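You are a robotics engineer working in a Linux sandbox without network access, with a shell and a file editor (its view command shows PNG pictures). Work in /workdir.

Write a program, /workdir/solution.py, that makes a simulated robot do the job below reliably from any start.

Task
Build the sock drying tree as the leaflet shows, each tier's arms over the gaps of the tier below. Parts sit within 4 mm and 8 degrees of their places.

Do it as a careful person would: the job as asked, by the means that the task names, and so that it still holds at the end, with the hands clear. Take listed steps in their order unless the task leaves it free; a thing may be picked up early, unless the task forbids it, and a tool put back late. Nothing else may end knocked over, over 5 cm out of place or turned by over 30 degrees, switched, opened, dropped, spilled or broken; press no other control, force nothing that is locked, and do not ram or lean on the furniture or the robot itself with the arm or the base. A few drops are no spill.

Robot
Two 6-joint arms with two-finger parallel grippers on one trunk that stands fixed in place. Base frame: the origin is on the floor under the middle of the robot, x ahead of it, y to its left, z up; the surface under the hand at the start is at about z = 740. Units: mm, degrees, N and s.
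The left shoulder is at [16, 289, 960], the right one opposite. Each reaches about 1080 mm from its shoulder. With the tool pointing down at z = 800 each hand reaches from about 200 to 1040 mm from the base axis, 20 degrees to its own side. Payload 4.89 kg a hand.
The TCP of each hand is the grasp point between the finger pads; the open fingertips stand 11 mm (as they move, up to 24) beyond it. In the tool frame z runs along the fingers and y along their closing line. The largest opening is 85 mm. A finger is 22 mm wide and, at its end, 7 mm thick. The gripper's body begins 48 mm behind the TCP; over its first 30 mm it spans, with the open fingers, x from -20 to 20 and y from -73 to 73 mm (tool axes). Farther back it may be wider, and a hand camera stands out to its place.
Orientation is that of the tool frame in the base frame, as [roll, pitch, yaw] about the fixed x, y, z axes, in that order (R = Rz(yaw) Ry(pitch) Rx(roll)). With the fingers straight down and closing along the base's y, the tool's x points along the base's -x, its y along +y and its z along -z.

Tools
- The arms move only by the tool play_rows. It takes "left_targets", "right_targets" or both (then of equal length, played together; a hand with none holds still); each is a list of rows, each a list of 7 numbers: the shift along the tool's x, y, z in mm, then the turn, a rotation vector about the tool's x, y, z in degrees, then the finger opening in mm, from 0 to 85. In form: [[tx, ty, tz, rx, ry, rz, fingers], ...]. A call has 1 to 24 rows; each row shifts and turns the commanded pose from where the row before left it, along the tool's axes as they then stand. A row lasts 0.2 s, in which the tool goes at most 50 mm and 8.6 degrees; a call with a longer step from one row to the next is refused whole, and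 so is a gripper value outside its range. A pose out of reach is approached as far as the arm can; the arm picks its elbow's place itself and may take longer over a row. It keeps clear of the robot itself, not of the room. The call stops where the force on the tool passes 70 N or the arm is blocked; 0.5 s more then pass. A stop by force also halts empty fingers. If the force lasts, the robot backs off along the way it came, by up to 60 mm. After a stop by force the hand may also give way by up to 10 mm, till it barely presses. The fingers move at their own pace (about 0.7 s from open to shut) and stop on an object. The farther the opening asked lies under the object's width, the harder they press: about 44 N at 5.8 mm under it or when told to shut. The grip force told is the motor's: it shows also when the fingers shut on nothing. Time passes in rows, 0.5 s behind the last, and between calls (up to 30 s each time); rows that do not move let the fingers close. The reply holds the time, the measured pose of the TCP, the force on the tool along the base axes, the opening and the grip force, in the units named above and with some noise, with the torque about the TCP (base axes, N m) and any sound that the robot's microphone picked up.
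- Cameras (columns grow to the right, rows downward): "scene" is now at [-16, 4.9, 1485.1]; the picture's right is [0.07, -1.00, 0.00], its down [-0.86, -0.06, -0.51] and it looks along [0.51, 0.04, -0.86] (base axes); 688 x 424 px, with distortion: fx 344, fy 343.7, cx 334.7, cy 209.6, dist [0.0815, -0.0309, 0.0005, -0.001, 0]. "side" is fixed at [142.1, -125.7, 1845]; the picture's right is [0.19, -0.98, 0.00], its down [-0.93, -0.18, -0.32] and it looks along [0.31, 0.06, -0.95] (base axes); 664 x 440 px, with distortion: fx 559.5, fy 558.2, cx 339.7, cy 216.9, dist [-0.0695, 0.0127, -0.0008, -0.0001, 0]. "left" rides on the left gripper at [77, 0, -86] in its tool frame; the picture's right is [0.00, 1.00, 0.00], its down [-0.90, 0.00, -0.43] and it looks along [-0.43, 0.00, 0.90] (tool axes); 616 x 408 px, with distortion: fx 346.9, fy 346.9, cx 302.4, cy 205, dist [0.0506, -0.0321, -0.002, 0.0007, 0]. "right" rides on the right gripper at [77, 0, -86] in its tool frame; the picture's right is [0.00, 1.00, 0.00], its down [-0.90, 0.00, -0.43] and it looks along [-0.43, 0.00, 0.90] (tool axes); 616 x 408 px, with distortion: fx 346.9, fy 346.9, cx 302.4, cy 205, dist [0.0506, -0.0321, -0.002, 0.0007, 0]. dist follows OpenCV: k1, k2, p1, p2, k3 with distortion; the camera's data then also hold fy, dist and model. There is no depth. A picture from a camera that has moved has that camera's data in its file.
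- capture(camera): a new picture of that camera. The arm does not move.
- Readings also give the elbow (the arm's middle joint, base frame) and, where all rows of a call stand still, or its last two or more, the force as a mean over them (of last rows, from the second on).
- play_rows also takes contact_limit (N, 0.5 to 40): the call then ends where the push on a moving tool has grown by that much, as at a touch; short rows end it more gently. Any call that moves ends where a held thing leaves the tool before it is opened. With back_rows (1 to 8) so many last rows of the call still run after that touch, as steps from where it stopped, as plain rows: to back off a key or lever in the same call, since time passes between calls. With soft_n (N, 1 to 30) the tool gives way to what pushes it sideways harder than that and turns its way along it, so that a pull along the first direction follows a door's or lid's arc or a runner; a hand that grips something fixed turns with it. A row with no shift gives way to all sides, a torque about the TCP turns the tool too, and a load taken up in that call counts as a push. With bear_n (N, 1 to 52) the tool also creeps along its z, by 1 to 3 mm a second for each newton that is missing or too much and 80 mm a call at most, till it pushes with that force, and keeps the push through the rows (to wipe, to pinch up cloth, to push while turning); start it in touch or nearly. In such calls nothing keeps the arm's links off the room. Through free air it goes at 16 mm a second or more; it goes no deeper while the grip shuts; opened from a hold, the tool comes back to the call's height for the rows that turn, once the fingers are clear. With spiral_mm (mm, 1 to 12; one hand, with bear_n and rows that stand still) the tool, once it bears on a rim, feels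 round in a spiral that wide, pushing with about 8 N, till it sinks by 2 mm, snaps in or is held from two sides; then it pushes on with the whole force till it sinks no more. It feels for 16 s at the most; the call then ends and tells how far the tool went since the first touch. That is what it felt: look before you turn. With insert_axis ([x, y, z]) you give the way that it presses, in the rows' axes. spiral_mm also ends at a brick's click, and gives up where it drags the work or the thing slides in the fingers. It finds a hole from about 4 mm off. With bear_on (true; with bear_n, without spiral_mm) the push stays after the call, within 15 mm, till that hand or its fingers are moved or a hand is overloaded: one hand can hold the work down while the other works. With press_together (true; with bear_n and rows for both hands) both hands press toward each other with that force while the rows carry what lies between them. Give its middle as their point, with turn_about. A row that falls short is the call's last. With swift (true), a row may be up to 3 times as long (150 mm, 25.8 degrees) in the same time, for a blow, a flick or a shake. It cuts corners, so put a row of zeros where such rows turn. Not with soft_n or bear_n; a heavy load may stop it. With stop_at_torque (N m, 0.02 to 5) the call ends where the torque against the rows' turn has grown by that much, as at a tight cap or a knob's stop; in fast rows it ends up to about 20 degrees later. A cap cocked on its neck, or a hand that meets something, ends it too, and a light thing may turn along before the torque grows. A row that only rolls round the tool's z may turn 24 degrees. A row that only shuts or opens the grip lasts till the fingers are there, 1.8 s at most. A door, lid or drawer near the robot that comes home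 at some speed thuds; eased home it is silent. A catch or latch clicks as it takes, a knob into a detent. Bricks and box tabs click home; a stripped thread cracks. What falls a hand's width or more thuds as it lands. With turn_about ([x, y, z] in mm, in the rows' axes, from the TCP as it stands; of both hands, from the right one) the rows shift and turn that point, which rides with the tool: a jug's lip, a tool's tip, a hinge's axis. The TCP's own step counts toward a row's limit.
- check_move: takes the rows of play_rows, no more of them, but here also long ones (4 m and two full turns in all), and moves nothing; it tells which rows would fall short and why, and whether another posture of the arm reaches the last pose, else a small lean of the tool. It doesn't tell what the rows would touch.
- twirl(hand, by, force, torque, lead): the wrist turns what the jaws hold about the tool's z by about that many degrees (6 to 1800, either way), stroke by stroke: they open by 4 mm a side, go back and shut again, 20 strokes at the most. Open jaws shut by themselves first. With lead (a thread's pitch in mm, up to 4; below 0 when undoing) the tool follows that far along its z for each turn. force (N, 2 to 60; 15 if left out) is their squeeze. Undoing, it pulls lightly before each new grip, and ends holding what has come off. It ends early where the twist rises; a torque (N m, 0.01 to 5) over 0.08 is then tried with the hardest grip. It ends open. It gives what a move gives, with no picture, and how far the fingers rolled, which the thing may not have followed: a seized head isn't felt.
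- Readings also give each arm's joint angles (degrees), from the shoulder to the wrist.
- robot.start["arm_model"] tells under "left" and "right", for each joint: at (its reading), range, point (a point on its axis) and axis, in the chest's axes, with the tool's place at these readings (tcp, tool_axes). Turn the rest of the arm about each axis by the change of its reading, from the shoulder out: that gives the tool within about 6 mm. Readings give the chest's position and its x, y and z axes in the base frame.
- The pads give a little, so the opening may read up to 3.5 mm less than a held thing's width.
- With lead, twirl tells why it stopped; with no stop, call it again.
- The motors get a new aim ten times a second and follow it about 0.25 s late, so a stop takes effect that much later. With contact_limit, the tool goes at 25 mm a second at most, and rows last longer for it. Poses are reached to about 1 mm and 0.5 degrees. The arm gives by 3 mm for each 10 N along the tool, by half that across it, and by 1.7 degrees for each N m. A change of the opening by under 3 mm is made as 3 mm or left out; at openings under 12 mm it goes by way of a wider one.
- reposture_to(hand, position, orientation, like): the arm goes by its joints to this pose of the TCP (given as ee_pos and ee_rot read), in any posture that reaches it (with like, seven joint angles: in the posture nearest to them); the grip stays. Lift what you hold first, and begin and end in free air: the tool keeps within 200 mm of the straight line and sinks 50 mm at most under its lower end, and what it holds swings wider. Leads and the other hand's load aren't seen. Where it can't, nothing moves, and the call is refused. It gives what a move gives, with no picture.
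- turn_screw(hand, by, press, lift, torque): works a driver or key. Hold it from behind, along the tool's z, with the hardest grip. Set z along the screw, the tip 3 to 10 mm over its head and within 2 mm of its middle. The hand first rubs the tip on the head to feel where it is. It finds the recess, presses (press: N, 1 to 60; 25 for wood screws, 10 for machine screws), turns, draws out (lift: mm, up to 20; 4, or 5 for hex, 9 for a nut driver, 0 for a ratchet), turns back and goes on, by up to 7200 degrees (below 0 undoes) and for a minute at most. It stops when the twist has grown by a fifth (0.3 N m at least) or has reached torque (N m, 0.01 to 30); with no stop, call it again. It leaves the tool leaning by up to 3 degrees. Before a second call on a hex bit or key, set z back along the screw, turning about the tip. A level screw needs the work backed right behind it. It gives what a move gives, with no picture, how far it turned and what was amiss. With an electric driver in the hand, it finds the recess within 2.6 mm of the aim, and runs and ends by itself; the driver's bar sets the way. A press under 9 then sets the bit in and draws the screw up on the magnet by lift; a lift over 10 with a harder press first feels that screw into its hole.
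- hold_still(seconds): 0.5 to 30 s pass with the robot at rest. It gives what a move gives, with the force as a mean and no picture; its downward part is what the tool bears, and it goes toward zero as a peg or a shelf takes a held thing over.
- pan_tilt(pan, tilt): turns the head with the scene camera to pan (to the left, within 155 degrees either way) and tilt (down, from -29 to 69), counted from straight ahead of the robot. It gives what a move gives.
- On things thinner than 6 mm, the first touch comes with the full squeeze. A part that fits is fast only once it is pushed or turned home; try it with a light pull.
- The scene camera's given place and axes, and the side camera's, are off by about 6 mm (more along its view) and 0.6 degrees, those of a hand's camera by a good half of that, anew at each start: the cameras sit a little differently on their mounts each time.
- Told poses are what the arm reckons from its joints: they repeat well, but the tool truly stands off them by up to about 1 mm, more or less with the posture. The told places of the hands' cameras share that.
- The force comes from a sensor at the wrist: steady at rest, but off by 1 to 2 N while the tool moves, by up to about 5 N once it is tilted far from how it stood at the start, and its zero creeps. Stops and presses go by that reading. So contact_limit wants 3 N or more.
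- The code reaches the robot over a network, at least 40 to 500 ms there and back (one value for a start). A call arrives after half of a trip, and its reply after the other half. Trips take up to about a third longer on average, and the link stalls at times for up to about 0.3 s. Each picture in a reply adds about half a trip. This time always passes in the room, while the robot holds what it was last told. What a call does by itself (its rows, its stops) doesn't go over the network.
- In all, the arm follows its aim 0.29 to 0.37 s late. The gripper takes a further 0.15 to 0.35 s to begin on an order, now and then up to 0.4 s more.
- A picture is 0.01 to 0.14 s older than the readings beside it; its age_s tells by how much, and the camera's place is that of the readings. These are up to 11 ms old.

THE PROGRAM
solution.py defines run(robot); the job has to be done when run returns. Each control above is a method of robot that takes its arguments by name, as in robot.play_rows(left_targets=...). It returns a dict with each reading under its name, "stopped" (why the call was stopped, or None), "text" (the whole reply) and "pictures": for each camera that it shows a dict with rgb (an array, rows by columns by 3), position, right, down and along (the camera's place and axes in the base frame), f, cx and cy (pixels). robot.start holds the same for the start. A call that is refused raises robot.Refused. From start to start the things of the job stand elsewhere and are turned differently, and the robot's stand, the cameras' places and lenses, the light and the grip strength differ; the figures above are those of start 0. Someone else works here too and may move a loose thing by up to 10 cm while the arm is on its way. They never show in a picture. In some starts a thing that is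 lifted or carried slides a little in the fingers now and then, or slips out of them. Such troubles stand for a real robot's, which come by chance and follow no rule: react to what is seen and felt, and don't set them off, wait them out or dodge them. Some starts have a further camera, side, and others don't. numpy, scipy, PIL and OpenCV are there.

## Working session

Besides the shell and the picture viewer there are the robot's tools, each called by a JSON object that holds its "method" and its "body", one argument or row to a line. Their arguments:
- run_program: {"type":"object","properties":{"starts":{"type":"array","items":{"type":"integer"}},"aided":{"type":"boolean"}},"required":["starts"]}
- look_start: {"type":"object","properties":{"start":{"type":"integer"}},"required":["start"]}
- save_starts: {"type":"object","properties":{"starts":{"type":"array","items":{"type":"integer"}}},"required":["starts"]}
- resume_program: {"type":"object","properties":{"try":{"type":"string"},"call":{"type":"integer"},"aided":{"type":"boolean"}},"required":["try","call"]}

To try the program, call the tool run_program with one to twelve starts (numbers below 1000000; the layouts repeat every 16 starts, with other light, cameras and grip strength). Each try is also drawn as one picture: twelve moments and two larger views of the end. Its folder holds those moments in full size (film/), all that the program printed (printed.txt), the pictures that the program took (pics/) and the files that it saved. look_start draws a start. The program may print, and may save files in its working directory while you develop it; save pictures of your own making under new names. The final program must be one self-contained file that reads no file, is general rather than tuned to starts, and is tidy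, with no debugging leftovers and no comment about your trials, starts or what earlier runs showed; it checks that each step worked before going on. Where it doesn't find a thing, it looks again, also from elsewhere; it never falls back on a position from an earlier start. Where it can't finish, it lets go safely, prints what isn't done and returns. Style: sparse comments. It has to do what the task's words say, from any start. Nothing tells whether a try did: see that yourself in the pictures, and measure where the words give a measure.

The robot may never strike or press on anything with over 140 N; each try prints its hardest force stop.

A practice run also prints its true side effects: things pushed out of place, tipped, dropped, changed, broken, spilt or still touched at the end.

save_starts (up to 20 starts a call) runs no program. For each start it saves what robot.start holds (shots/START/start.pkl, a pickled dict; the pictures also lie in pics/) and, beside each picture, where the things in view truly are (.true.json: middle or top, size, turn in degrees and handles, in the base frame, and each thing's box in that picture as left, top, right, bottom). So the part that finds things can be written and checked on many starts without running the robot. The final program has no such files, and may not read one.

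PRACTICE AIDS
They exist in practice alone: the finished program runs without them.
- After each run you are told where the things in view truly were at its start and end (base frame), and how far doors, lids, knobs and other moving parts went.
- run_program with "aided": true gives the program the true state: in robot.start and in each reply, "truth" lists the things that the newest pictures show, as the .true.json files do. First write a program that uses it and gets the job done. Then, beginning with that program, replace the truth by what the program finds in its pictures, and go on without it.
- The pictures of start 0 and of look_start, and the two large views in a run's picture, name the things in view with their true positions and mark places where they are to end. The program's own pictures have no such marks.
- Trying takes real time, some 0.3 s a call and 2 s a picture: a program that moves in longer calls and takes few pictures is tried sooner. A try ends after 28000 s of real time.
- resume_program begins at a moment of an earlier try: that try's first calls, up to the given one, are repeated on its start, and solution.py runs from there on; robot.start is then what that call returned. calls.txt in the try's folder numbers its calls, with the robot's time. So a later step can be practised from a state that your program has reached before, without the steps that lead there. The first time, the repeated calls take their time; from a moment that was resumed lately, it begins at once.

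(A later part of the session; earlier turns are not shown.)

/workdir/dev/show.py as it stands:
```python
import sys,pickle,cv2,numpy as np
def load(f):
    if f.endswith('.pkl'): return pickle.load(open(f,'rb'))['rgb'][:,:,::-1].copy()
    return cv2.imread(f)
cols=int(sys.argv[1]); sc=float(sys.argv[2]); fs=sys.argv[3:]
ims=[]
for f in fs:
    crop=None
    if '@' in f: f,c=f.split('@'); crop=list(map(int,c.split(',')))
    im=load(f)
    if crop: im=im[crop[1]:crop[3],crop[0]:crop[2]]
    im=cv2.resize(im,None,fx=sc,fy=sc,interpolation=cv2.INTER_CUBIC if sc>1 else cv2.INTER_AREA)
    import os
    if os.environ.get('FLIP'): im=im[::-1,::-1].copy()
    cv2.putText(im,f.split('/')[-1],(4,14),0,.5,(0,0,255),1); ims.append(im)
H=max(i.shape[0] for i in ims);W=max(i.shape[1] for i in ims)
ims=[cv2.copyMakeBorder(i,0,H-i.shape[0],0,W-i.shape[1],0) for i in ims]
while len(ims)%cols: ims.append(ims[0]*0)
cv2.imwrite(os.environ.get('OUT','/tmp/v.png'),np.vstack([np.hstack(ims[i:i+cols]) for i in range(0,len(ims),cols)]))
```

{"method": "run_program", "body": {
  "starts": [3,0,1,2]
}}

```text
start 3: the program ran to its end; ended at 546 s after 258 calls; force stops 0; side effects: tree arm is still touched; picture: runs/009_start3/film.png
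truly, at the start (base frame, mm): drying tree foot middle [439.0, 4.0, 758.0], turned -13.0 degrees; tree stem middle [532.0, 284.0, 784.0], turned -80.0 degrees; wooden arm middle [333.0, -248.0, 762.0], turned -180.0 degrees; wooden arm middle [367.0, -248.0, 762.0], turned 0.0 degrees; wooden arm middle [399.0, -248.0, 762.0], turned 0.0 degrees; tree stem middle [447.0, 381.0, 784.0], turned -40.0 degrees; wooden arm middle [431.0, -248.0, 762.0], turned 0.0 degrees; wooden arm middle [463.0, -248.0, 762.0], turned 0.0 degrees; wooden arm middle [493.0, -248.0, 762.0], turned -180.0 degrees; tree stem middle [348.0, 284.0, 784.0], turned -110.0 degrees; wooden arm middle [527.0, -248.0, 762.0], turned 0.0 degrees; wooden arm middle [559.0, -248.0, 762.0], turned 0.0 degrees; wooden arm middle [589.0, -248.0, 762.0], turned -180.0 degrees; wooden finial middle [335.0, 401.0, 767.0], turned -90.0 degrees; grey dowel tray middle [462.0, -250.0, 751.0], turned -90.0 degrees; drying tree leaflet middle [826.0, -17.0, 873.0], turned -90.0 degrees
truly, at the end (base frame, mm): drying tree foot middle [439.0, 4.0, 758.0], turned -13.0 degrees; tree stem middle [433.0, -2.0, 917.0], turned -131.0 degrees; wooden arm middle [505.0, -10.0, 836.0], turned 165.0 degrees; wooden arm middle [418.0, 69.0, 835.0], turned -89.0 degrees; wooden arm middle [393.0, -46.0, 835.0], turned 64.0 degrees; tree stem middle [442.0, -3.0, 857.0], turned -70.0 degrees; wooden arm middle [483.0, 56.0, 895.0], turned -147.0 degrees; wooden arm middle [372.0, 17.0, 895.0], turned -27.0 degrees; wooden arm middle [462.0, -59.0, 895.0], turned 126.0 degrees; tree stem middle [433.0, -2.0, 797.0], turned -132.0 degrees; wooden arm middle [533.0, -11.0, 986.0], turned 154.0 degrees; wooden arm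 middle [563.0, -248.0, 762.0], turned 0.0 degrees; wooden arm middle [596.0, -248.0, 762.0], turned 0.0 degrees; wooden finial middle [335.0, 401.0, 767.0], turned -90.0 degrees; drying tree leaflet middle [826.0, -17.0, 873.0], turned -90.0 degrees; grey stem tray middle [440.0, 337.0, 751.0], turned -90.0 degrees
 0.1 -0.4  0.9] w 28.0 
> release left t=498 call=232 cpu=67
   play l 3  [437.8   4.2 958.9] e [-1.  -0.3 -0.4] 0.3 F [-0.2 -0.3  0.6] w 44.0 
   play l 8  [ 438.4    4.5 1034. ] e [0.6 0.3 0.1] 0.0 F [-0.4 -0.1  0. ] w 44.0 
> confirm left stem/. . t=502 call=234 cpu=67
   fit#156 fit_beside_tree stem 0.59/367 [438.4, 5.1, 836.7] d[-0.2, -0.2, -0.1, 0.3, 0.2, -0.0] 
   fit#157 fit_beside_tree stem 0.76/627 [438.8, 4.9, 897.0] d[-0.2, 0.2, 0.3, -0.4, -0.4, -0.1] | stem 0.58/356 [438.6, 5.0, 837.1] d[-0.0, -0.4, 0.3, -0.1, 0.2, -0.1] 
   fit#158 fit_beside_tree stem 0.75/627 [438.8, 4.9, 897.0] d[-0.2, 0.2, 0.3, -0.4, -0.4, -0.2] | stem 0.59/357 [438.7, 5.0, 837.1] d[0.1, -0.3, 0.3, -0.1, 0.1, -0.0] 
   seat error [-0.3 -0.  -0.1] 0.4
> park left t=502 call=236 cpu=70
   play l 15  [ 451.5  370.1 1030.4] e [ 1.5  0.1 -0.3] 0.4 F [-0.4  0.1 -0.2] w 44.0 
   play l 2  [ 450.1  369.7 1030.4] e [ 0.1 -0.3 -0.3] 0.3 F [-0.3 -0.3 -0.1] w 44.0 
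> add arm/0 t=511 call=239 cpu=70
> watch left arm/0 t=511 call=239 cpu=70
   play l 15  [ 396.6  166.3 1039.5] e [ 0.3 -0.7 -0.3] 0.2 F [ 0.4  1.  -0.4] w 84.8 
> pick right arm t=516 call=241 cpu=70
   play r 27  [ 528.5 -257.3  832.8] e [1.1 0.6 0.2] 0.3 F [1.2 0.9 2. ] w 21.2 
   fit#159 fit_stored arm 0.90/102 [530.4, -205.0, 762.1] d[2.8, 0.3, 0.2, -0.0, -0.0, 0.1] 
   play r 5  [ 531.5 -257.5  799. ] e [1.3 0.1 0.2] 0.3 F [1. 1. 2.] w 21.2 
   play r 10 {'contact_limit': 8} [ 531.4 -257.4  773.7] e [1.2 0.2 0.9] 0.3 F [1.6 0.6 1.9] w 21.2 
   play r 3  [ 531.4 -257.4  773.7] e [1.2 0.2 0.9] 0.3 F [1.5 0.8 1.6] w 11.6 
   play r 9  [ 531.  -257.6  843.4] e [ 0.8 -0.   0.6] 0.3 F [1.1 1.  0.9] w 11.6 
> carry right arm/0 t=534 call=249 cpu=70
   play r 25  [ 529.2  -10.9 1001.4] e [-1.7 -0.   0. ] 0.4 F [0.1 0.5 0.5] w 11.6 
   play r 2  [ 531.6  -10.6 1001.5] e [0.7 0.3 0.1] 0.2 F [-0.2  0.8  1.1] w 11.6 
> insert right arm/0 t=543 call=253 cpu=70
   fit#160 fit_beside_tree stem 0.79/380 [438.8, 5.7, 896.9] d[0.1, 0.9, -0.1, 0.0, 0.0, -0.0] 
   fit#161 fit_beside_tree arm 0.50/137 [504.5, -6.1, 957.2] d[-2.2, 0.1, -0.3, -0.5, 0.9, 0.5] | stem 0.79/379 [438.8, 5.7, 896.9] d[0.0, 0.8, -0.1, 0.0, 0.1, -0.0] 
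   fit#162 fit_beside_tree arm 0.50/138 [504.5, -6.1, 957.1] d[-2.3, -0.0, -0.1, -0.7, 1.2, 0.8] | stem 0.79/379 [438.8, 5.8, 896.9] d[0.0, 0.9, -0.1, 0.0, 0.0, -0.0] 
  !! insert the held arm is not to be seen
  !! add the held arm is not to be seen
TROUBLE the held arm is not to be seen
END t=543 calls=258 cpu=72

start 0: the program crashed; ended at 30 s after 23 calls; force stops 0; side effects: none; picture: runs/009_start0/film.png
truly, at the start (base frame, mm): drying tree foot middle [413.0, 2.0, 758.0], turned 89.0 degrees; tree stem middle [482.0, 235.0, 784.0], turned -76.0 degrees; wooden arm middle [275.0, -251.0, 762.0], turned 177.0 degrees; wooden arm middle [308.0, -253.0, 762.0], turned -3.0 degrees; wooden arm middle [340.0, -254.0, 762.0], turned -3.0 degrees; tree stem middle [390.0, 327.0, 784.0], turned -36.0 degrees; wooden arm middle [372.0, -256.0, 762.0], turned -3.0 degrees; wooden arm middle [403.0, -258.0, 762.0], turned -3.0 degrees; wooden arm middle [434.0, -259.0, 762.0], turned 177.0 degrees; tree stem middle [298.0, 223.0, 784.0], turned -106.0 degrees; wooden arm middle [467.0, -261.0, 762.0], turned -3.0 degrees; wooden arm middle [499.0, -262.0, 762.0], turned -3.0 degrees; wooden arm middle [530.0, -264.0, 762.0], turned 177.0 degrees; wooden finial middle [278.0, 340.0, 767.0], turned -86.0 degrees; drying tree leaflet middle [768.0, 17.0, 873.0], turned -90.0 degrees; grey dowel tray middle [403.0, -260.0, 751.0], turned -93.0 degrees
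truly, at the end (base frame, mm): drying tree foot middle [413.0, 2.0, 758.0], turned 89.0 degrees; tree stem middle [482.0, 235.0, 784.0], turned -76.0 degrees; wooden arm middle [275.0, -251.0, 762.0], turned 177.0 degrees; wooden arm middle [308.0, -253.0, 762.0], turned -3.0 degrees; wooden arm middle [340.0, -254.0, 762.0], turned -3.0 degrees; tree stem middle [390.0, 327.0, 784.0], turned -36.0 degrees; wooden arm middle [372.0, -256.0, 762.0], turned -3.0 degrees; wooden arm middle [403.0, -258.0, 762.0], turned -3.0 degrees; wooden arm middle [434.0, -259.0, 762.0], turned 177.0 degrees; tree stem middle [298.0, 223.0, 784.0], turned -106.0 degrees; wooden arm middle [467.0, -261.0, 762.0], turned -3.0 degrees; wooden arm middle [499.0, -262.0, 762.0], turned -3.0 degrees; wooden arm middle [530.0, -264.0, 762.0], turned 177.0 degrees; wooden finial middle [278.0, 340.0, 767.0], turned -86.0 degrees; grey dowel tray middle [403.0, -260.0, 751.0], turned -93.0 degrees; grey stem tray middle [387.0, 282.0, 751.0], turned -86.0 degrees
7 [411.9, 1.0, 785.7] d[-0.0, -0.0, 0.2, -0.0, -0.0, 11.6] 
   fit#13 fit_foot socket 0.73/67 [411.9, 0.9, 785.7] d[-0.0, -0.0, 0.2, -0.0, -0.0, -1.9] 
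   fit#14 fit_foot socket 0.67/67 [411.9, 1.0, 785.6] d[-0.1, 0.0, 0.1, -0.0, -0.0, -10.1] 
   play r 15  [416.7   3.  856.4] e [0.2 0.7 0.1] 0.3 F [0.  0.  0.2] w 85.2 
   fit#15 fit_foot foot 0.78/225 [413.1, 0.8, 785.1] d[-0.9, -0.4, 1.4, 0.1, -0.1, 0.0] 
   fit#16 fit_foot socket 0.34/67 [413.2, 0.8, 785.1] d[0.0, -0.0, 0.0, 0.0, 0.0, -1.3] 
   fit#17 fit_foot socket 0.95/67 [413.0, 0.7, 785.3] d[-0.1, -0.1, 0.3, 0.0, -0.0, 12.6] 
   fit#18 fit_foot socket 0.96/67 [413.0, 0.7, 785.4] d[-0.1, -0.0, 0.3, 0.0, -0.0, -0.6] 
   fit#19 fit_foot socket 0.95/67 [413.1, 0.8, 785.3] d[-0.1, -0.0, 0.2, 0.0, -0.0, -13.3] 
   play r 15  [416.4  -4.3 864.7] e [ 0.4  1.  -0.5] 0.1 F [-0.2 -0.  -0.3] w 85.2 
   fit#20 fit_foot foot 0.77/242 [412.9, 1.8, 785.1] d[0.5, -0.1, 1.5, -0.1, 0.2, 0.0] 
   fit#21 fit_foot socket 0.40/67 [412.9, 1.8, 785.1] d[-0.0, 0.0, 0.0, -0.0, -0.0, 1.4] 
   fit#22 fit_foot socket 0.99/67 [412.9, 1.6, 785.3] d[0.0, -0.1, 0.2, 0.0, 0.0, 12.7] 
   fit#23 fit_foot socket 0.99/67 [412.9, 1.6, 785.3] d[0.0, -0.1, 0.2, 0.0, 0.0, -1.4] 
   fit#24 fit_foot socket 0.99/67 [412.9, 1.6, 785.3] d[0.0, -0.1, 0.2, 0.0, 0.0, -15.3] 
   play r 11  [387.3 -72.7 880.3] e [0.1 0.2 0.6] 0.2 F [-0.6  0.8  1.9] w 85.2 
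   fit#25 fit_foot foot 0.49/217 [415.2, 0.8, 780.7] d[0.3, -0.2, -0.4, 0.2, 0.0, -0.0] 
   fit#26 fit_foot foot 0.11/211 [321.8, 43.5, 774.2] d[0.0, 2.4, -0.4, -0.1, -0.0, 0.0] 
  !! calibrate the foot is not where it was
  !! prepare the foot is not where it was
END t=30 calls=23 cpu=6
Traceback (most recent call last):
  File "solution.py", line 1086, in run
    _run(_Robot(robot))
    ~~~~^^^^^^^^^^^^^^^
  File "solution.py", line 993, in run
    job.prepare()
    ~~~~~~~~~~~^^
  File "solution.py", line 1052, in g
    return f(self, *a, **k)
  File "solution.py", line 772, in prepare
    foot = self.calibrate(hand, self.find_foot(hand) if not self.tree else self.tree[0][1])
  File "solution.py", line 1052, in g
    return f(self, *a, **k)
  File "solution.py", line 755, in calibrate
    raise Trouble('the foot is not where it was')
<run_path>.Trouble: the foot is not where it was

start 1: the program ran to its end; ended at 96 s after 58 calls; force stops 0; side effects: none; picture: runs/009_start1/film.png
truly, at the start (base frame, mm): drying tree foot middle [344.0, -7.0, 758.0], turned 82.0 degrees; tree stem middle [513.0, 278.0, 784.0], turned -80.0 degrees; wooden arm middle [284.0, -336.0, 762.0], turned -171.0 degrees; wooden arm middle [316.0, -331.0, 762.0], turned 9.0 degrees; wooden arm middle [348.0, -326.0, 762.0], turned 9.0 degrees; tree stem middle [427.0, 376.0, 784.0], turned -40.0 degrees; wooden arm middle [380.0, -321.0, 762.0], turned 9.0 degrees; wooden arm middle [411.0, -315.0, 762.0], turned 9.0 degrees; wooden arm middle [442.0, -310.0, 762.0], turned -171.0 degrees; tree stem middle [328.0, 277.0, 784.0], turned -110.0 degrees; wooden arm middle [474.0, -305.0, 762.0], turned 9.0 degrees; wooden arm middle [506.0, -300.0,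 762.0], turned 9.0 degrees; wooden arm middle [536.0, -295.0, 762.0], turned -171.0 degrees; wooden finial middle [315.0, 395.0, 767.0], turned -90.0 degrees; drying tree leaflet middle [788.0, 30.0, 873.0], turned -108.0 degrees; grey dowel tray middle [411.0, -317.0, 751.0], turned -81.0 degrees
truly, at the end (base frame, mm): drying tree foot middle [344.0, -7.0, 758.0], turned 82.0 degrees; tree stem middle [513.0, 278.0, 784.0], turned -80.0 degrees; wooden arm middle [284.0, -336.0, 762.0], turned -171.0 degrees; wooden arm middle [316.0, -331.0, 762.0], turned 9.0 degrees; wooden arm middle [348.0, -326.0, 762.0], turned 9.0 degrees; tree stem middle [427.0, 376.0, 784.0], turned -40.0 degrees; wooden arm middle [380.0, -321.0, 762.0], turned 9.0 degrees; wooden arm middle [411.0, -315.0, 762.0], turned 9.0 degrees; wooden arm middle [442.0, -310.0, 762.0], turned -171.0 degrees; tree stem middle [328.0, 277.0, 784.0], turned -110.0 degrees; wooden arm middle [474.0, -305.0, 762.0], turned 9.0 degrees; wooden arm middle [506.0, -300.0, 762.0], turned 9.0 degrees; wooden arm middle [536.0, -295.0, 762.0], turned -171.0 degrees; wooden finial middle [315.0, 395.0, 767.0], turned -90.0 degrees; grey stem tray middle [421.0, 331.0, 751.0], turned -90.0 degrees; grey dowel tray middle [411.0, -317.0, 751.0], turned -81.0 degrees
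775.3] d[-3.8, -1.5, 2.9, 0.0, 0.0, -1.5] mount [-1.26 -2.89 -4.06] [-0.01 -0.04  0.11]
> park left t=62 call=40 cpu=11
   play l 15  [ 449.8  369.6 1030.2] e [-0.2 -0.4  0.2] 0.1 F [-0.   0.1  0.2] w 85.3 
> add stem/. t=68 call=42 cpu=11
> watch right stem/. t=68 call=42 cpu=11
   play r 19  [ 330.6 -172.6  887.6] e [ 0.2  0.1 -0.2] 0.2 F [-0.4  1.9 -0.8] w 85.3 
> pick left stem t=73 call=44 cpu=11
> find left stem t=73 call=44 cpu=11
   play l 7  [394.9 289.  980.3] e [-0.3 -0.8  0. ] 0.2 F [ 0.2 -0.4  0.1] w 85.3 
   fit#57 fit_stored stem 0.78/345 [509.8, 286.9, 763.1] d[-5.1, 4.5, 0.8, -0.1, 0.2, 40.3] 
   fit#58 fit_stored stem 0.78/345 [509.8, 286.9, 763.1] d[-5.1, 4.5, 0.8, -0.1, 0.2, 10.3] 
   fit#59 fit_stored stem 0.78/344 [509.7, 286.9, 763.1] d[-5.1, 4.5, 0.8, -0.1, 0.1, -19.7] 
   fit#60 fit_stored stem 0.78/344 [509.7, 286.9, 763.1] d[-5.1, 4.5, 0.8, -0.2, 0.1, -49.7] 
   fit#61 fit_stored stem 0.83/348 [419.7, 381.0, 763.3] d[-2.9, 0.9, 1.0, 0.1, -0.1, -39.6] 
   fit#62 fit_stored stem 0.82/350 [419.7, 381.0, 763.2] d[-2.9, 0.9, 0.9, 0.0, -0.1, 50.4] 
   fit#63 fit_stored stem 0.82/350 [419.7, 381.0, 763.2] d[-2.9, 0.9, 0.9, 0.0, -0.1, 20.4] 
   fit#64 fit_stored stem 0.82/350 [419.7, 381.0, 763.2] d[-2.9, 0.9, 0.9, 0.1, -0.1, -9.6] 
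   fit#65 fit_stored stem 0.80/315 [330.7, 285.9, 763.1] d[0.8, 0.9, 0.8, -0.0, 0.1, 10.3] 
   fit#66 fit_stored stem 0.80/315 [330.7, 285.9, 763.1] d[0.8, 0.9, 0.8, -0.0, 0.1, -19.7] 
   fit#67 fit_stored stem 0.81/315 [330.7, 285.9, 763.1] d[0.8, 0.9, 0.8, -0.0, 0.1, -49.7] 
   fit#68 fit_stored stem 0.80/315 [330.7, 285.9, 763.0] d[0.8, 0.9, 0.8, 0.0, 0.1, 40.3] 
   play l 7  [330.8 285.2 885.5] e [ 0.  -0.7  0.4] 0.2 F [ 0.3  0.  -0.2] w 42.4 
   fit#69 fit_stored stem 0.81/325 [330.3, 285.5, 763.6] d[-0.6, -0.4, 0.5, 0.0, -0.2, 0.1] 
   play l 5  [329.9 284.1 851.9] e [-0.3 -1.4  0.3] 0.2 F [0.3 0.  0.2] w 42.4 
   play l 10 {'contact_limit': 8} [330.  285.1 825.6] e [-0.2 -0.4  0. ] 0.2 F [-0.2  0.4 -0.1] w 42.4 
   play l 3  [329.9 285.1 825.9] e [-0.3 -0.4  0.3] 0.2 F [-0.2  0.2  0.8] w 28.1 
   extra: ['stopped in row 9 (left hand): the held thing left the tool; the commanded pose is now the measured one']
   play l 9  [329.9 284.9 895.8] e [-0.3 -0.6  0.2] 0.3 F [ 0.3 -0.4 -0.2] w 0.0 stopped in row 9 (left hand): the held thing left the tool; the commanded pose is now the measured one
  !! pick the stem slipped out
  !! add the stem slipped out
TROUBLE the stem slipped out
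END t=94 calls=58 cpu=17

start 2: the program ran to its end; ended at 711 s after 325 calls; force stops 0; side effects: none; picture: runs/009_start2/film.png
truly, at the start (base frame, mm): drying tree foot middle [536.0, -4.0, 758.0], turned -146.0 degrees; tree stem middle [610.0, 242.0, 784.0], turned -77.0 degrees; wooden arm middle [377.0, -323.0, 762.0], turned -173.0 degrees; wooden arm middle [410.0, -319.0, 762.0], turned 7.0 degrees; wooden arm middle [441.0, -315.0, 762.0], turned 7.0 degrees; tree stem middle [520.0, 335.0, 784.0], turned -37.0 degrees; wooden arm middle [473.0, -311.0, 762.0], turned 7.0 degrees; wooden arm middle [505.0, -307.0, 762.0], turned 7.0 degrees; wooden arm middle [536.0, -303.0, 762.0], turned -173.0 degrees; tree stem middle [426.0, 232.0, 784.0], turned -107.0 degrees; wooden arm middle [568.0, -299.0, 762.0], turned 7.0 degrees; wooden arm middle [600.0, -295.0, 762.0], turned 7.0 degrees; wooden arm middle [631.0, -291.0, 762.0], turned -173.0 degrees; wooden finial middle [407.0, 349.0, 767.0], turned -87.0 degrees; grey dowel tray middle [505.0, -309.0, 751.0], turned -83.0 degrees; drying tree leaflet middle [854.0, 56.0, 873.0], turned -109.0 degrees
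truly, at the end (base frame, mm): drying tree foot middle [536.0, -4.0, 758.0], turned -146.0 degrees; tree stem middle [537.0, -12.0, 917.0], turned -86.0 degrees; wooden arm middle [593.0, 33.0, 835.0], turned -131.0 degrees; wooden arm middle [476.0, 27.0, 835.0], turned -11.0 degrees; wooden arm middle [540.0, -71.0, 835.0], turned 102.0 degrees; tree stem middle [543.0, -8.0, 857.0], turned -27.0 degrees; wooden arm middle [533.0, 64.0, 895.0], turned -71.0 degrees; wooden arm middle [479.0, -40.0, 895.0], turned 81.0 degrees; wooden arm middle [596.0, -35.0, 895.0], turned 169.0 degrees; tree stem middle [537.0, -12.0, 797.0], turned -87.0 degrees; wooden arm middle [593.0, 34.0, 955.0], turned -130.0 degrees; wooden arm middle [475.0, 26.0, 955.0], turned -12.0 degrees; wooden arm middle [540.0, -72.0, 955.0], turned 110.0 degrees; wooden finial middle [536.0, -4.0, 966.0], turned -76.0 degrees; grey dowel tray middle [502.0, -309.0, 751.0], turned -83.0 degrees; grey stem tray middle [516.0, 290.0, 751.0], turned -87.0 degrees
/75 [509.7, 336.0, 757.8] d[-2.3, 3.9, -0.1, 0.0, -0.0, -0.0] 
   fit#181 fit_stored finial 0.32/74 [433.3, 247.0, 757.8] d[5.2, 6.9, -0.1, 0.1, -0.2, 0.0] 
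   fit#182 fit_stored finial 0.65/56 [408.2, 348.1, 758.6] d[-9.9, 0.2, 0.7, -0.1, -0.3, -0.0] 
   play l 6  [407.4 348.3 847.4] e [-0.6  0.1  0.8] 0.2 F [ 0.7 -0.6 -1.3] w 44.4 
   fit#183 fit_stored finial 0.54/76 [408.0, 348.3, 759.0] d[-0.2, 0.2, 0.4, 0.0, -0.0, 0.1] 
   play l 5  [407.7 347.9 813.8] e [-0.2 -0.5  0.8] 0.2 F [ 0.6 -0.7 -0.8] w 44.4 
   play l 10 {'contact_limit': 8} [407.6 347.9 787.6] e [-0.3 -0.5  0.6] 0.2 F [ 0.9 -1.2 -1.3] w 44.4 
   play l 3  [407.6 347.9 787.9] e [-0.3 -0.5  0.9] 0.2 F [ 0.7 -1.  -1. ] w 29.7 
   play l 9  [407.  348.  857.4] e [-0.9 -0.4  0.4] 0.2 F [ 1.5 -0.7 -2. ] w 29.7 
> carry left finial/. t=682 call=312 cpu=86
   play l 22  [ 534.7   -4.1 1015.4] e [-0.7 -0.7  1. ] 0.2 F [ 0.4 -1.3 -1.3] w 29.7 
> insert left finial/. t=688 call=314 cpu=86
   fit#184 fit_beside_tree stem 0.65/535 [535.6, -4.1, 897.1] d[0.1, -1.2, -0.5, 0.0, 0.3, 0.3] 
   fit#185 fit_beside_tree finial 0.68/124 [534.2, -3.2, 986.3] d[0.7, 0.5, 0.2, 0.3, 0.1, 0.0] | stem 0.66/532 [535.5, -4.4, 897.2] d[0.0, -1.5, -0.3, 0.0, 0.2, 0.3] 
   fit#186 fit_beside_tree finial 0.67/124 [534.2, -3.2, 986.3] d[0.7, 0.5, 0.2, 0.3, 0.1, 0.0] | stem 0.65/531 [535.5, -4.4, 897.2] d[0.0, -1.5, -0.3, 0.0, 0.3, 0.3] 
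   play l 17 {'contact_limit': 6} [535.8  -6.2 986.3] e [-0.6 -0.7  0.7] 0.2 F [ 1.1 -0.8 -0.7] w 29.7 
> release left t=695 call=317 cpu=89
   play l 3  [535.8  -6.2 986.3] e [-0.6 -0.7  0.7] 0.2 F [ 1.  -0.9 -1.1] w 45.6 
   play l 8  [ 535.6   -5.9 1061.5] e [-0.2  0.3  0.2] 0.0 F [ 1.  -0.6 -1.8] w 45.6 
> confirm left finial/. . t=699 call=319 cpu=89
   fit#187 fit_beside_tree stem 0.65/447 [535.4, -4.7, 897.1] d[-0.2, -0.2, -0.2, 0.4, 0.1, -0.2] 
   fit#188 fit_beside_tree finial 0.60/151 [535.7, -5.1, 957.2] d[-0.1, -0.0, 0.1, -0.1, -0.3, -0.1] | stem 0.64/453 [535.4, -4.6, 897.1] d[-0.1, -0.2, -0.1, 0.4, 0.1, -0.2] 
   fit#189 fit_beside_tree finial 0.61/150 [535.7, -5.1, 957.2] d[-0.1, -0.0, 0.1, 0.0, -0.4, -0.1] | stem 0.64/453 [535.4, -4.6, 897.1] d[-0.1, -0.2, -0.1, 0.4, 0.1, -0.2] 
   seat error [-0.1  0.   0.1] 0.4
> park left t=699 call=321 cpu=91
   play l 15  [ 450.4  370.5 1031.8] e [0.4 0.5 0.9] 0.2 F [ 0.5 -0.1 -1.6] w 45.6 
> park right t=707 call=323 cpu=91
   play r 15  [ 449.9 -370.2 1030.5] e [-0.1 -0.2 -0.4] 0.1 F [-0.7 -0.  -0.1] w 85.2 
END t=711 calls=325 cpu=91
```

View /workdir/runs/009_start2/film.png

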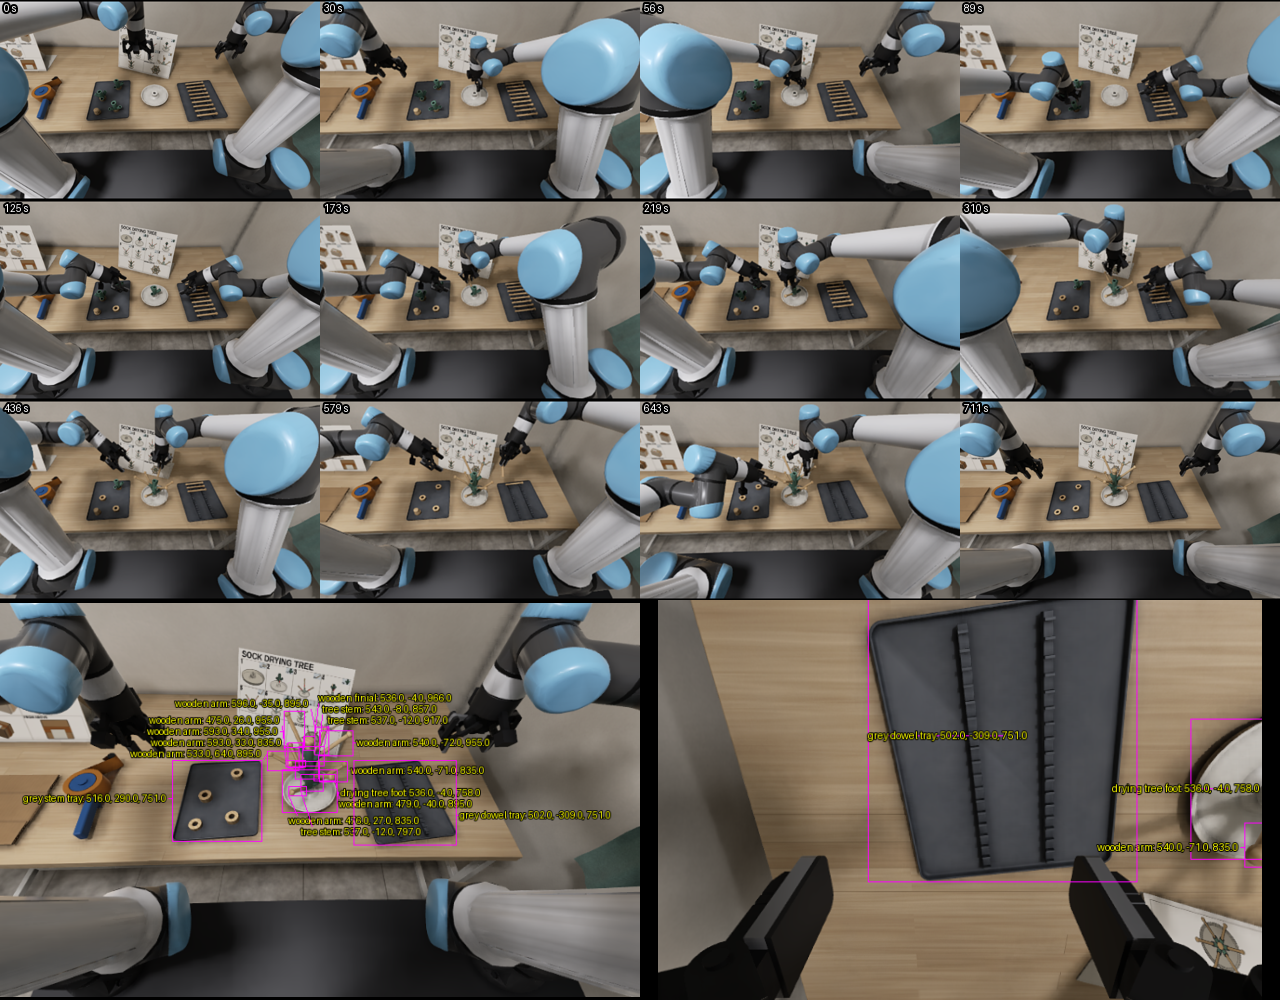

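```bash
cd /workdir/runs; grep -h 'seat error' 009_start2/printed.txt | tr -d '\n'; echo; grep -h ' calibrate foot' 009_*/printed.txt; grep -h 'fit_foot foot' 009_start0/printed.txt; ls 009_start1/pics | tail -8; tail -5 009_start1/calls.txt
```

```text
   seat error [-0.1  0.   0. ] 0.1   seat error [-0.4  0.  -0.7] 2.1   seat error [-0.4  0.1 -0.5] 2.4   seat error [-1.2  0.2 -0.4] 1.6   seat error [ 0.4 -0.  -0.3] 0.1   seat error [-0.5 -0.  -0.5] 2.3   seat error [-0.5  0.1 -1. ] 1.7   seat error [-0.7  0.  -0.6] 2.3   seat error [-0.1 -0.2  0. ] 0.3   seat error [-0.9  0.  -0.8] 2.2   seat error [-0.5  0.  -0.5] 2.1   seat error [-1.2 -0.  -0.5] 2.3   seat error [-0.1  0.   0.1] 0.4
   fit#30 calibrate foot 0.87/1158 [343.9, -5.7, 777.2] d[-1.4, 1.4, -1.0, 0.1, 0.1, -0.2] mount [ 0.   -0.31  0.47] [ 0.29  0.29 -0.28]
   fit#56 calibrate foot 0.86/1160 [344.0, -5.8, 775.3] d[-3.8, -1.5, 2.9, 0.0, 0.0, -1.5] mount [-1.26 -2.89 -4.06] [-0.01 -0.04  0.11]
   fit#30 calibrate foot 0.89/1147 [535.9, -3.7, 776.6] d[1.2, 1.1, 1.0, -0.0, -0.0, 1.6] mount [ 1.63  0.75 -0.66] [-0.15 -0.12  0.01]
   fit#56 calibrate foot 0.85/1154 [536.2, -4.6, 776.9] d[-0.9, -1.5, -2.4, 0.0, -0.0, 2.7] mount [-1.36 -2.26  1.93] [-0.2  -0.06  0.35]
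   fit#30 calibrate foot 0.85/1153 [439.2, 5.2, 775.7] d[-0.0, -1.0, 3.9, -0.0, -0.1, -0.2] mount [-0.37 -0.66 -3.88] [-0.32 -0.12 -0.02]
   fit#56 calibrate foot 0.89/1136 [439.3, 4.4, 776.7] d[3.2, 2.6, -0.2, -0.0, -0.1, -1.5] mount [2.92 1.75 0.99] [-0.29 -0.08  0.18]
   fit#0 fit_foot foot 0.82/242 [414.1, 0.6, 785.5] d[-0.4, 0.2, 1.2, 0.0, 0.1, 0.0] 
   fit#5 fit_foot foot 0.83/232 [414.6, 0.5, 785.3] d[-0.3, 0.1, 0.5, -0.0, -0.1, 0.0] 
   fit#10 fit_foot foot 0.81/232 [412.0, 1.0, 785.5] d[-0.1, 0.6, 0.7, -0.2, -0.0, 0.0] 
   fit#15 fit_foot foot 0.78/225 [413.1, 0.8, 785.1] d[-0.9, -0.4, 1.4, 0.1, -0.1, 0.0] 
   fit#20 fit_foot foot 0.77/242 [412.9, 1.8, 785.1] d[0.5, -0.1, 1.5, -0.1, 0.2, 0.0] 
   fit#25 fit_foot foot 0.49/217 [415.2, 0.8, 780.7] d[0.3, -0.2, -0.4, 0.2, 0.0, -0.0] 
   fit#26 fit_foot foot 0.11/211 [321.8, 43.5, 774.2] d[0.0, 2.4, -0.4, -0.1, -0.0, 0.0] 
064_left.json
064_left.png
071_left.json
071_left.png
072_right.json
072_right.png
073_scene.json
073_scene.png
54 92.0 s play_rows
55 94.3 s play_rows
56 94.5 s capture
57 94.9 s capture
58 95.3 s capture
```

```bash
cd /workdir/dev; sed -i "s|def rundir(r): .*|def rundir(r): a,_,b=str(r).partition('/'); return sorted(glob.glob('/workdir/runs/%03d_start%s'%(int(a),b or '*')))[0]|" rev.py; S=500 python3 rev.py 9/3 162 158
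```

```text
(no output)
```

View /tmp/v.png

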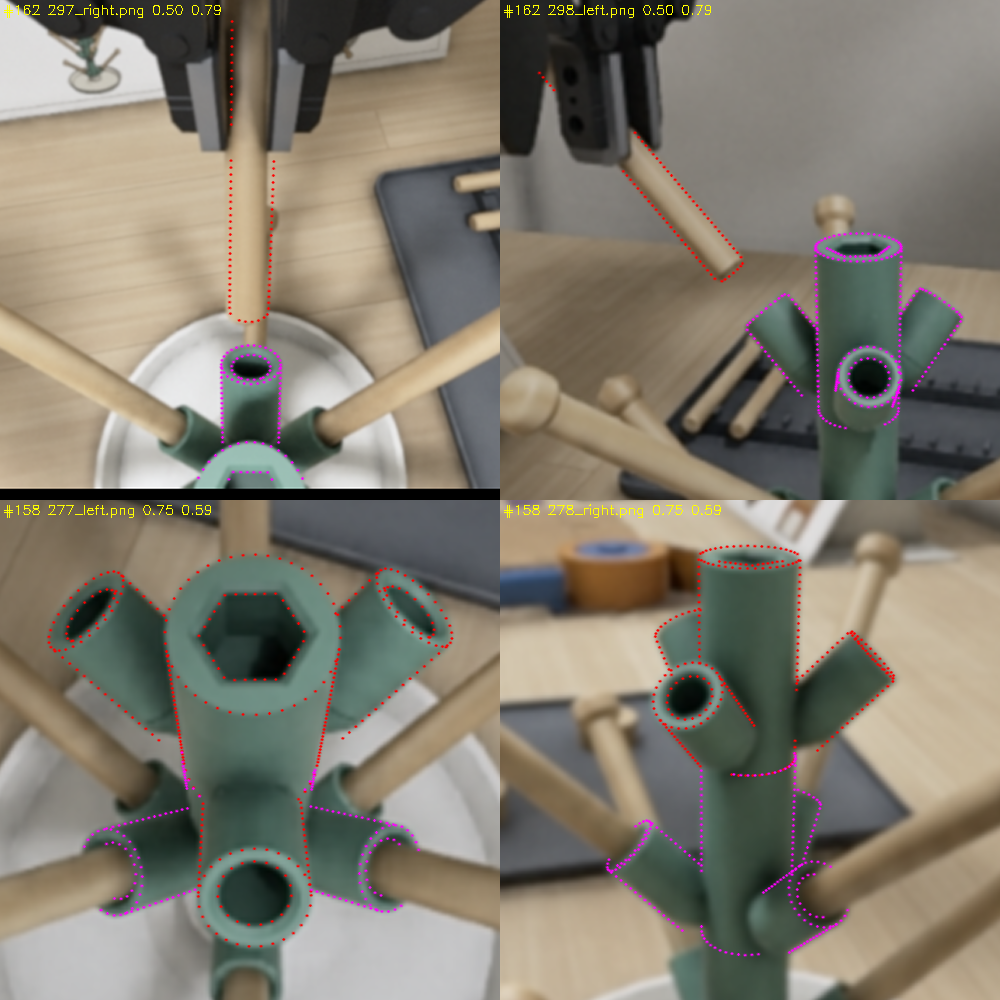

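```bash
cd /workdir/dev; P=../runs/009_start3/pics; FLIP=1 python3 show.py 2 3 $P/297_right.png@220,90,390,330 $P/298_left.png@310,180,480,340
```

```text
(no output)
```

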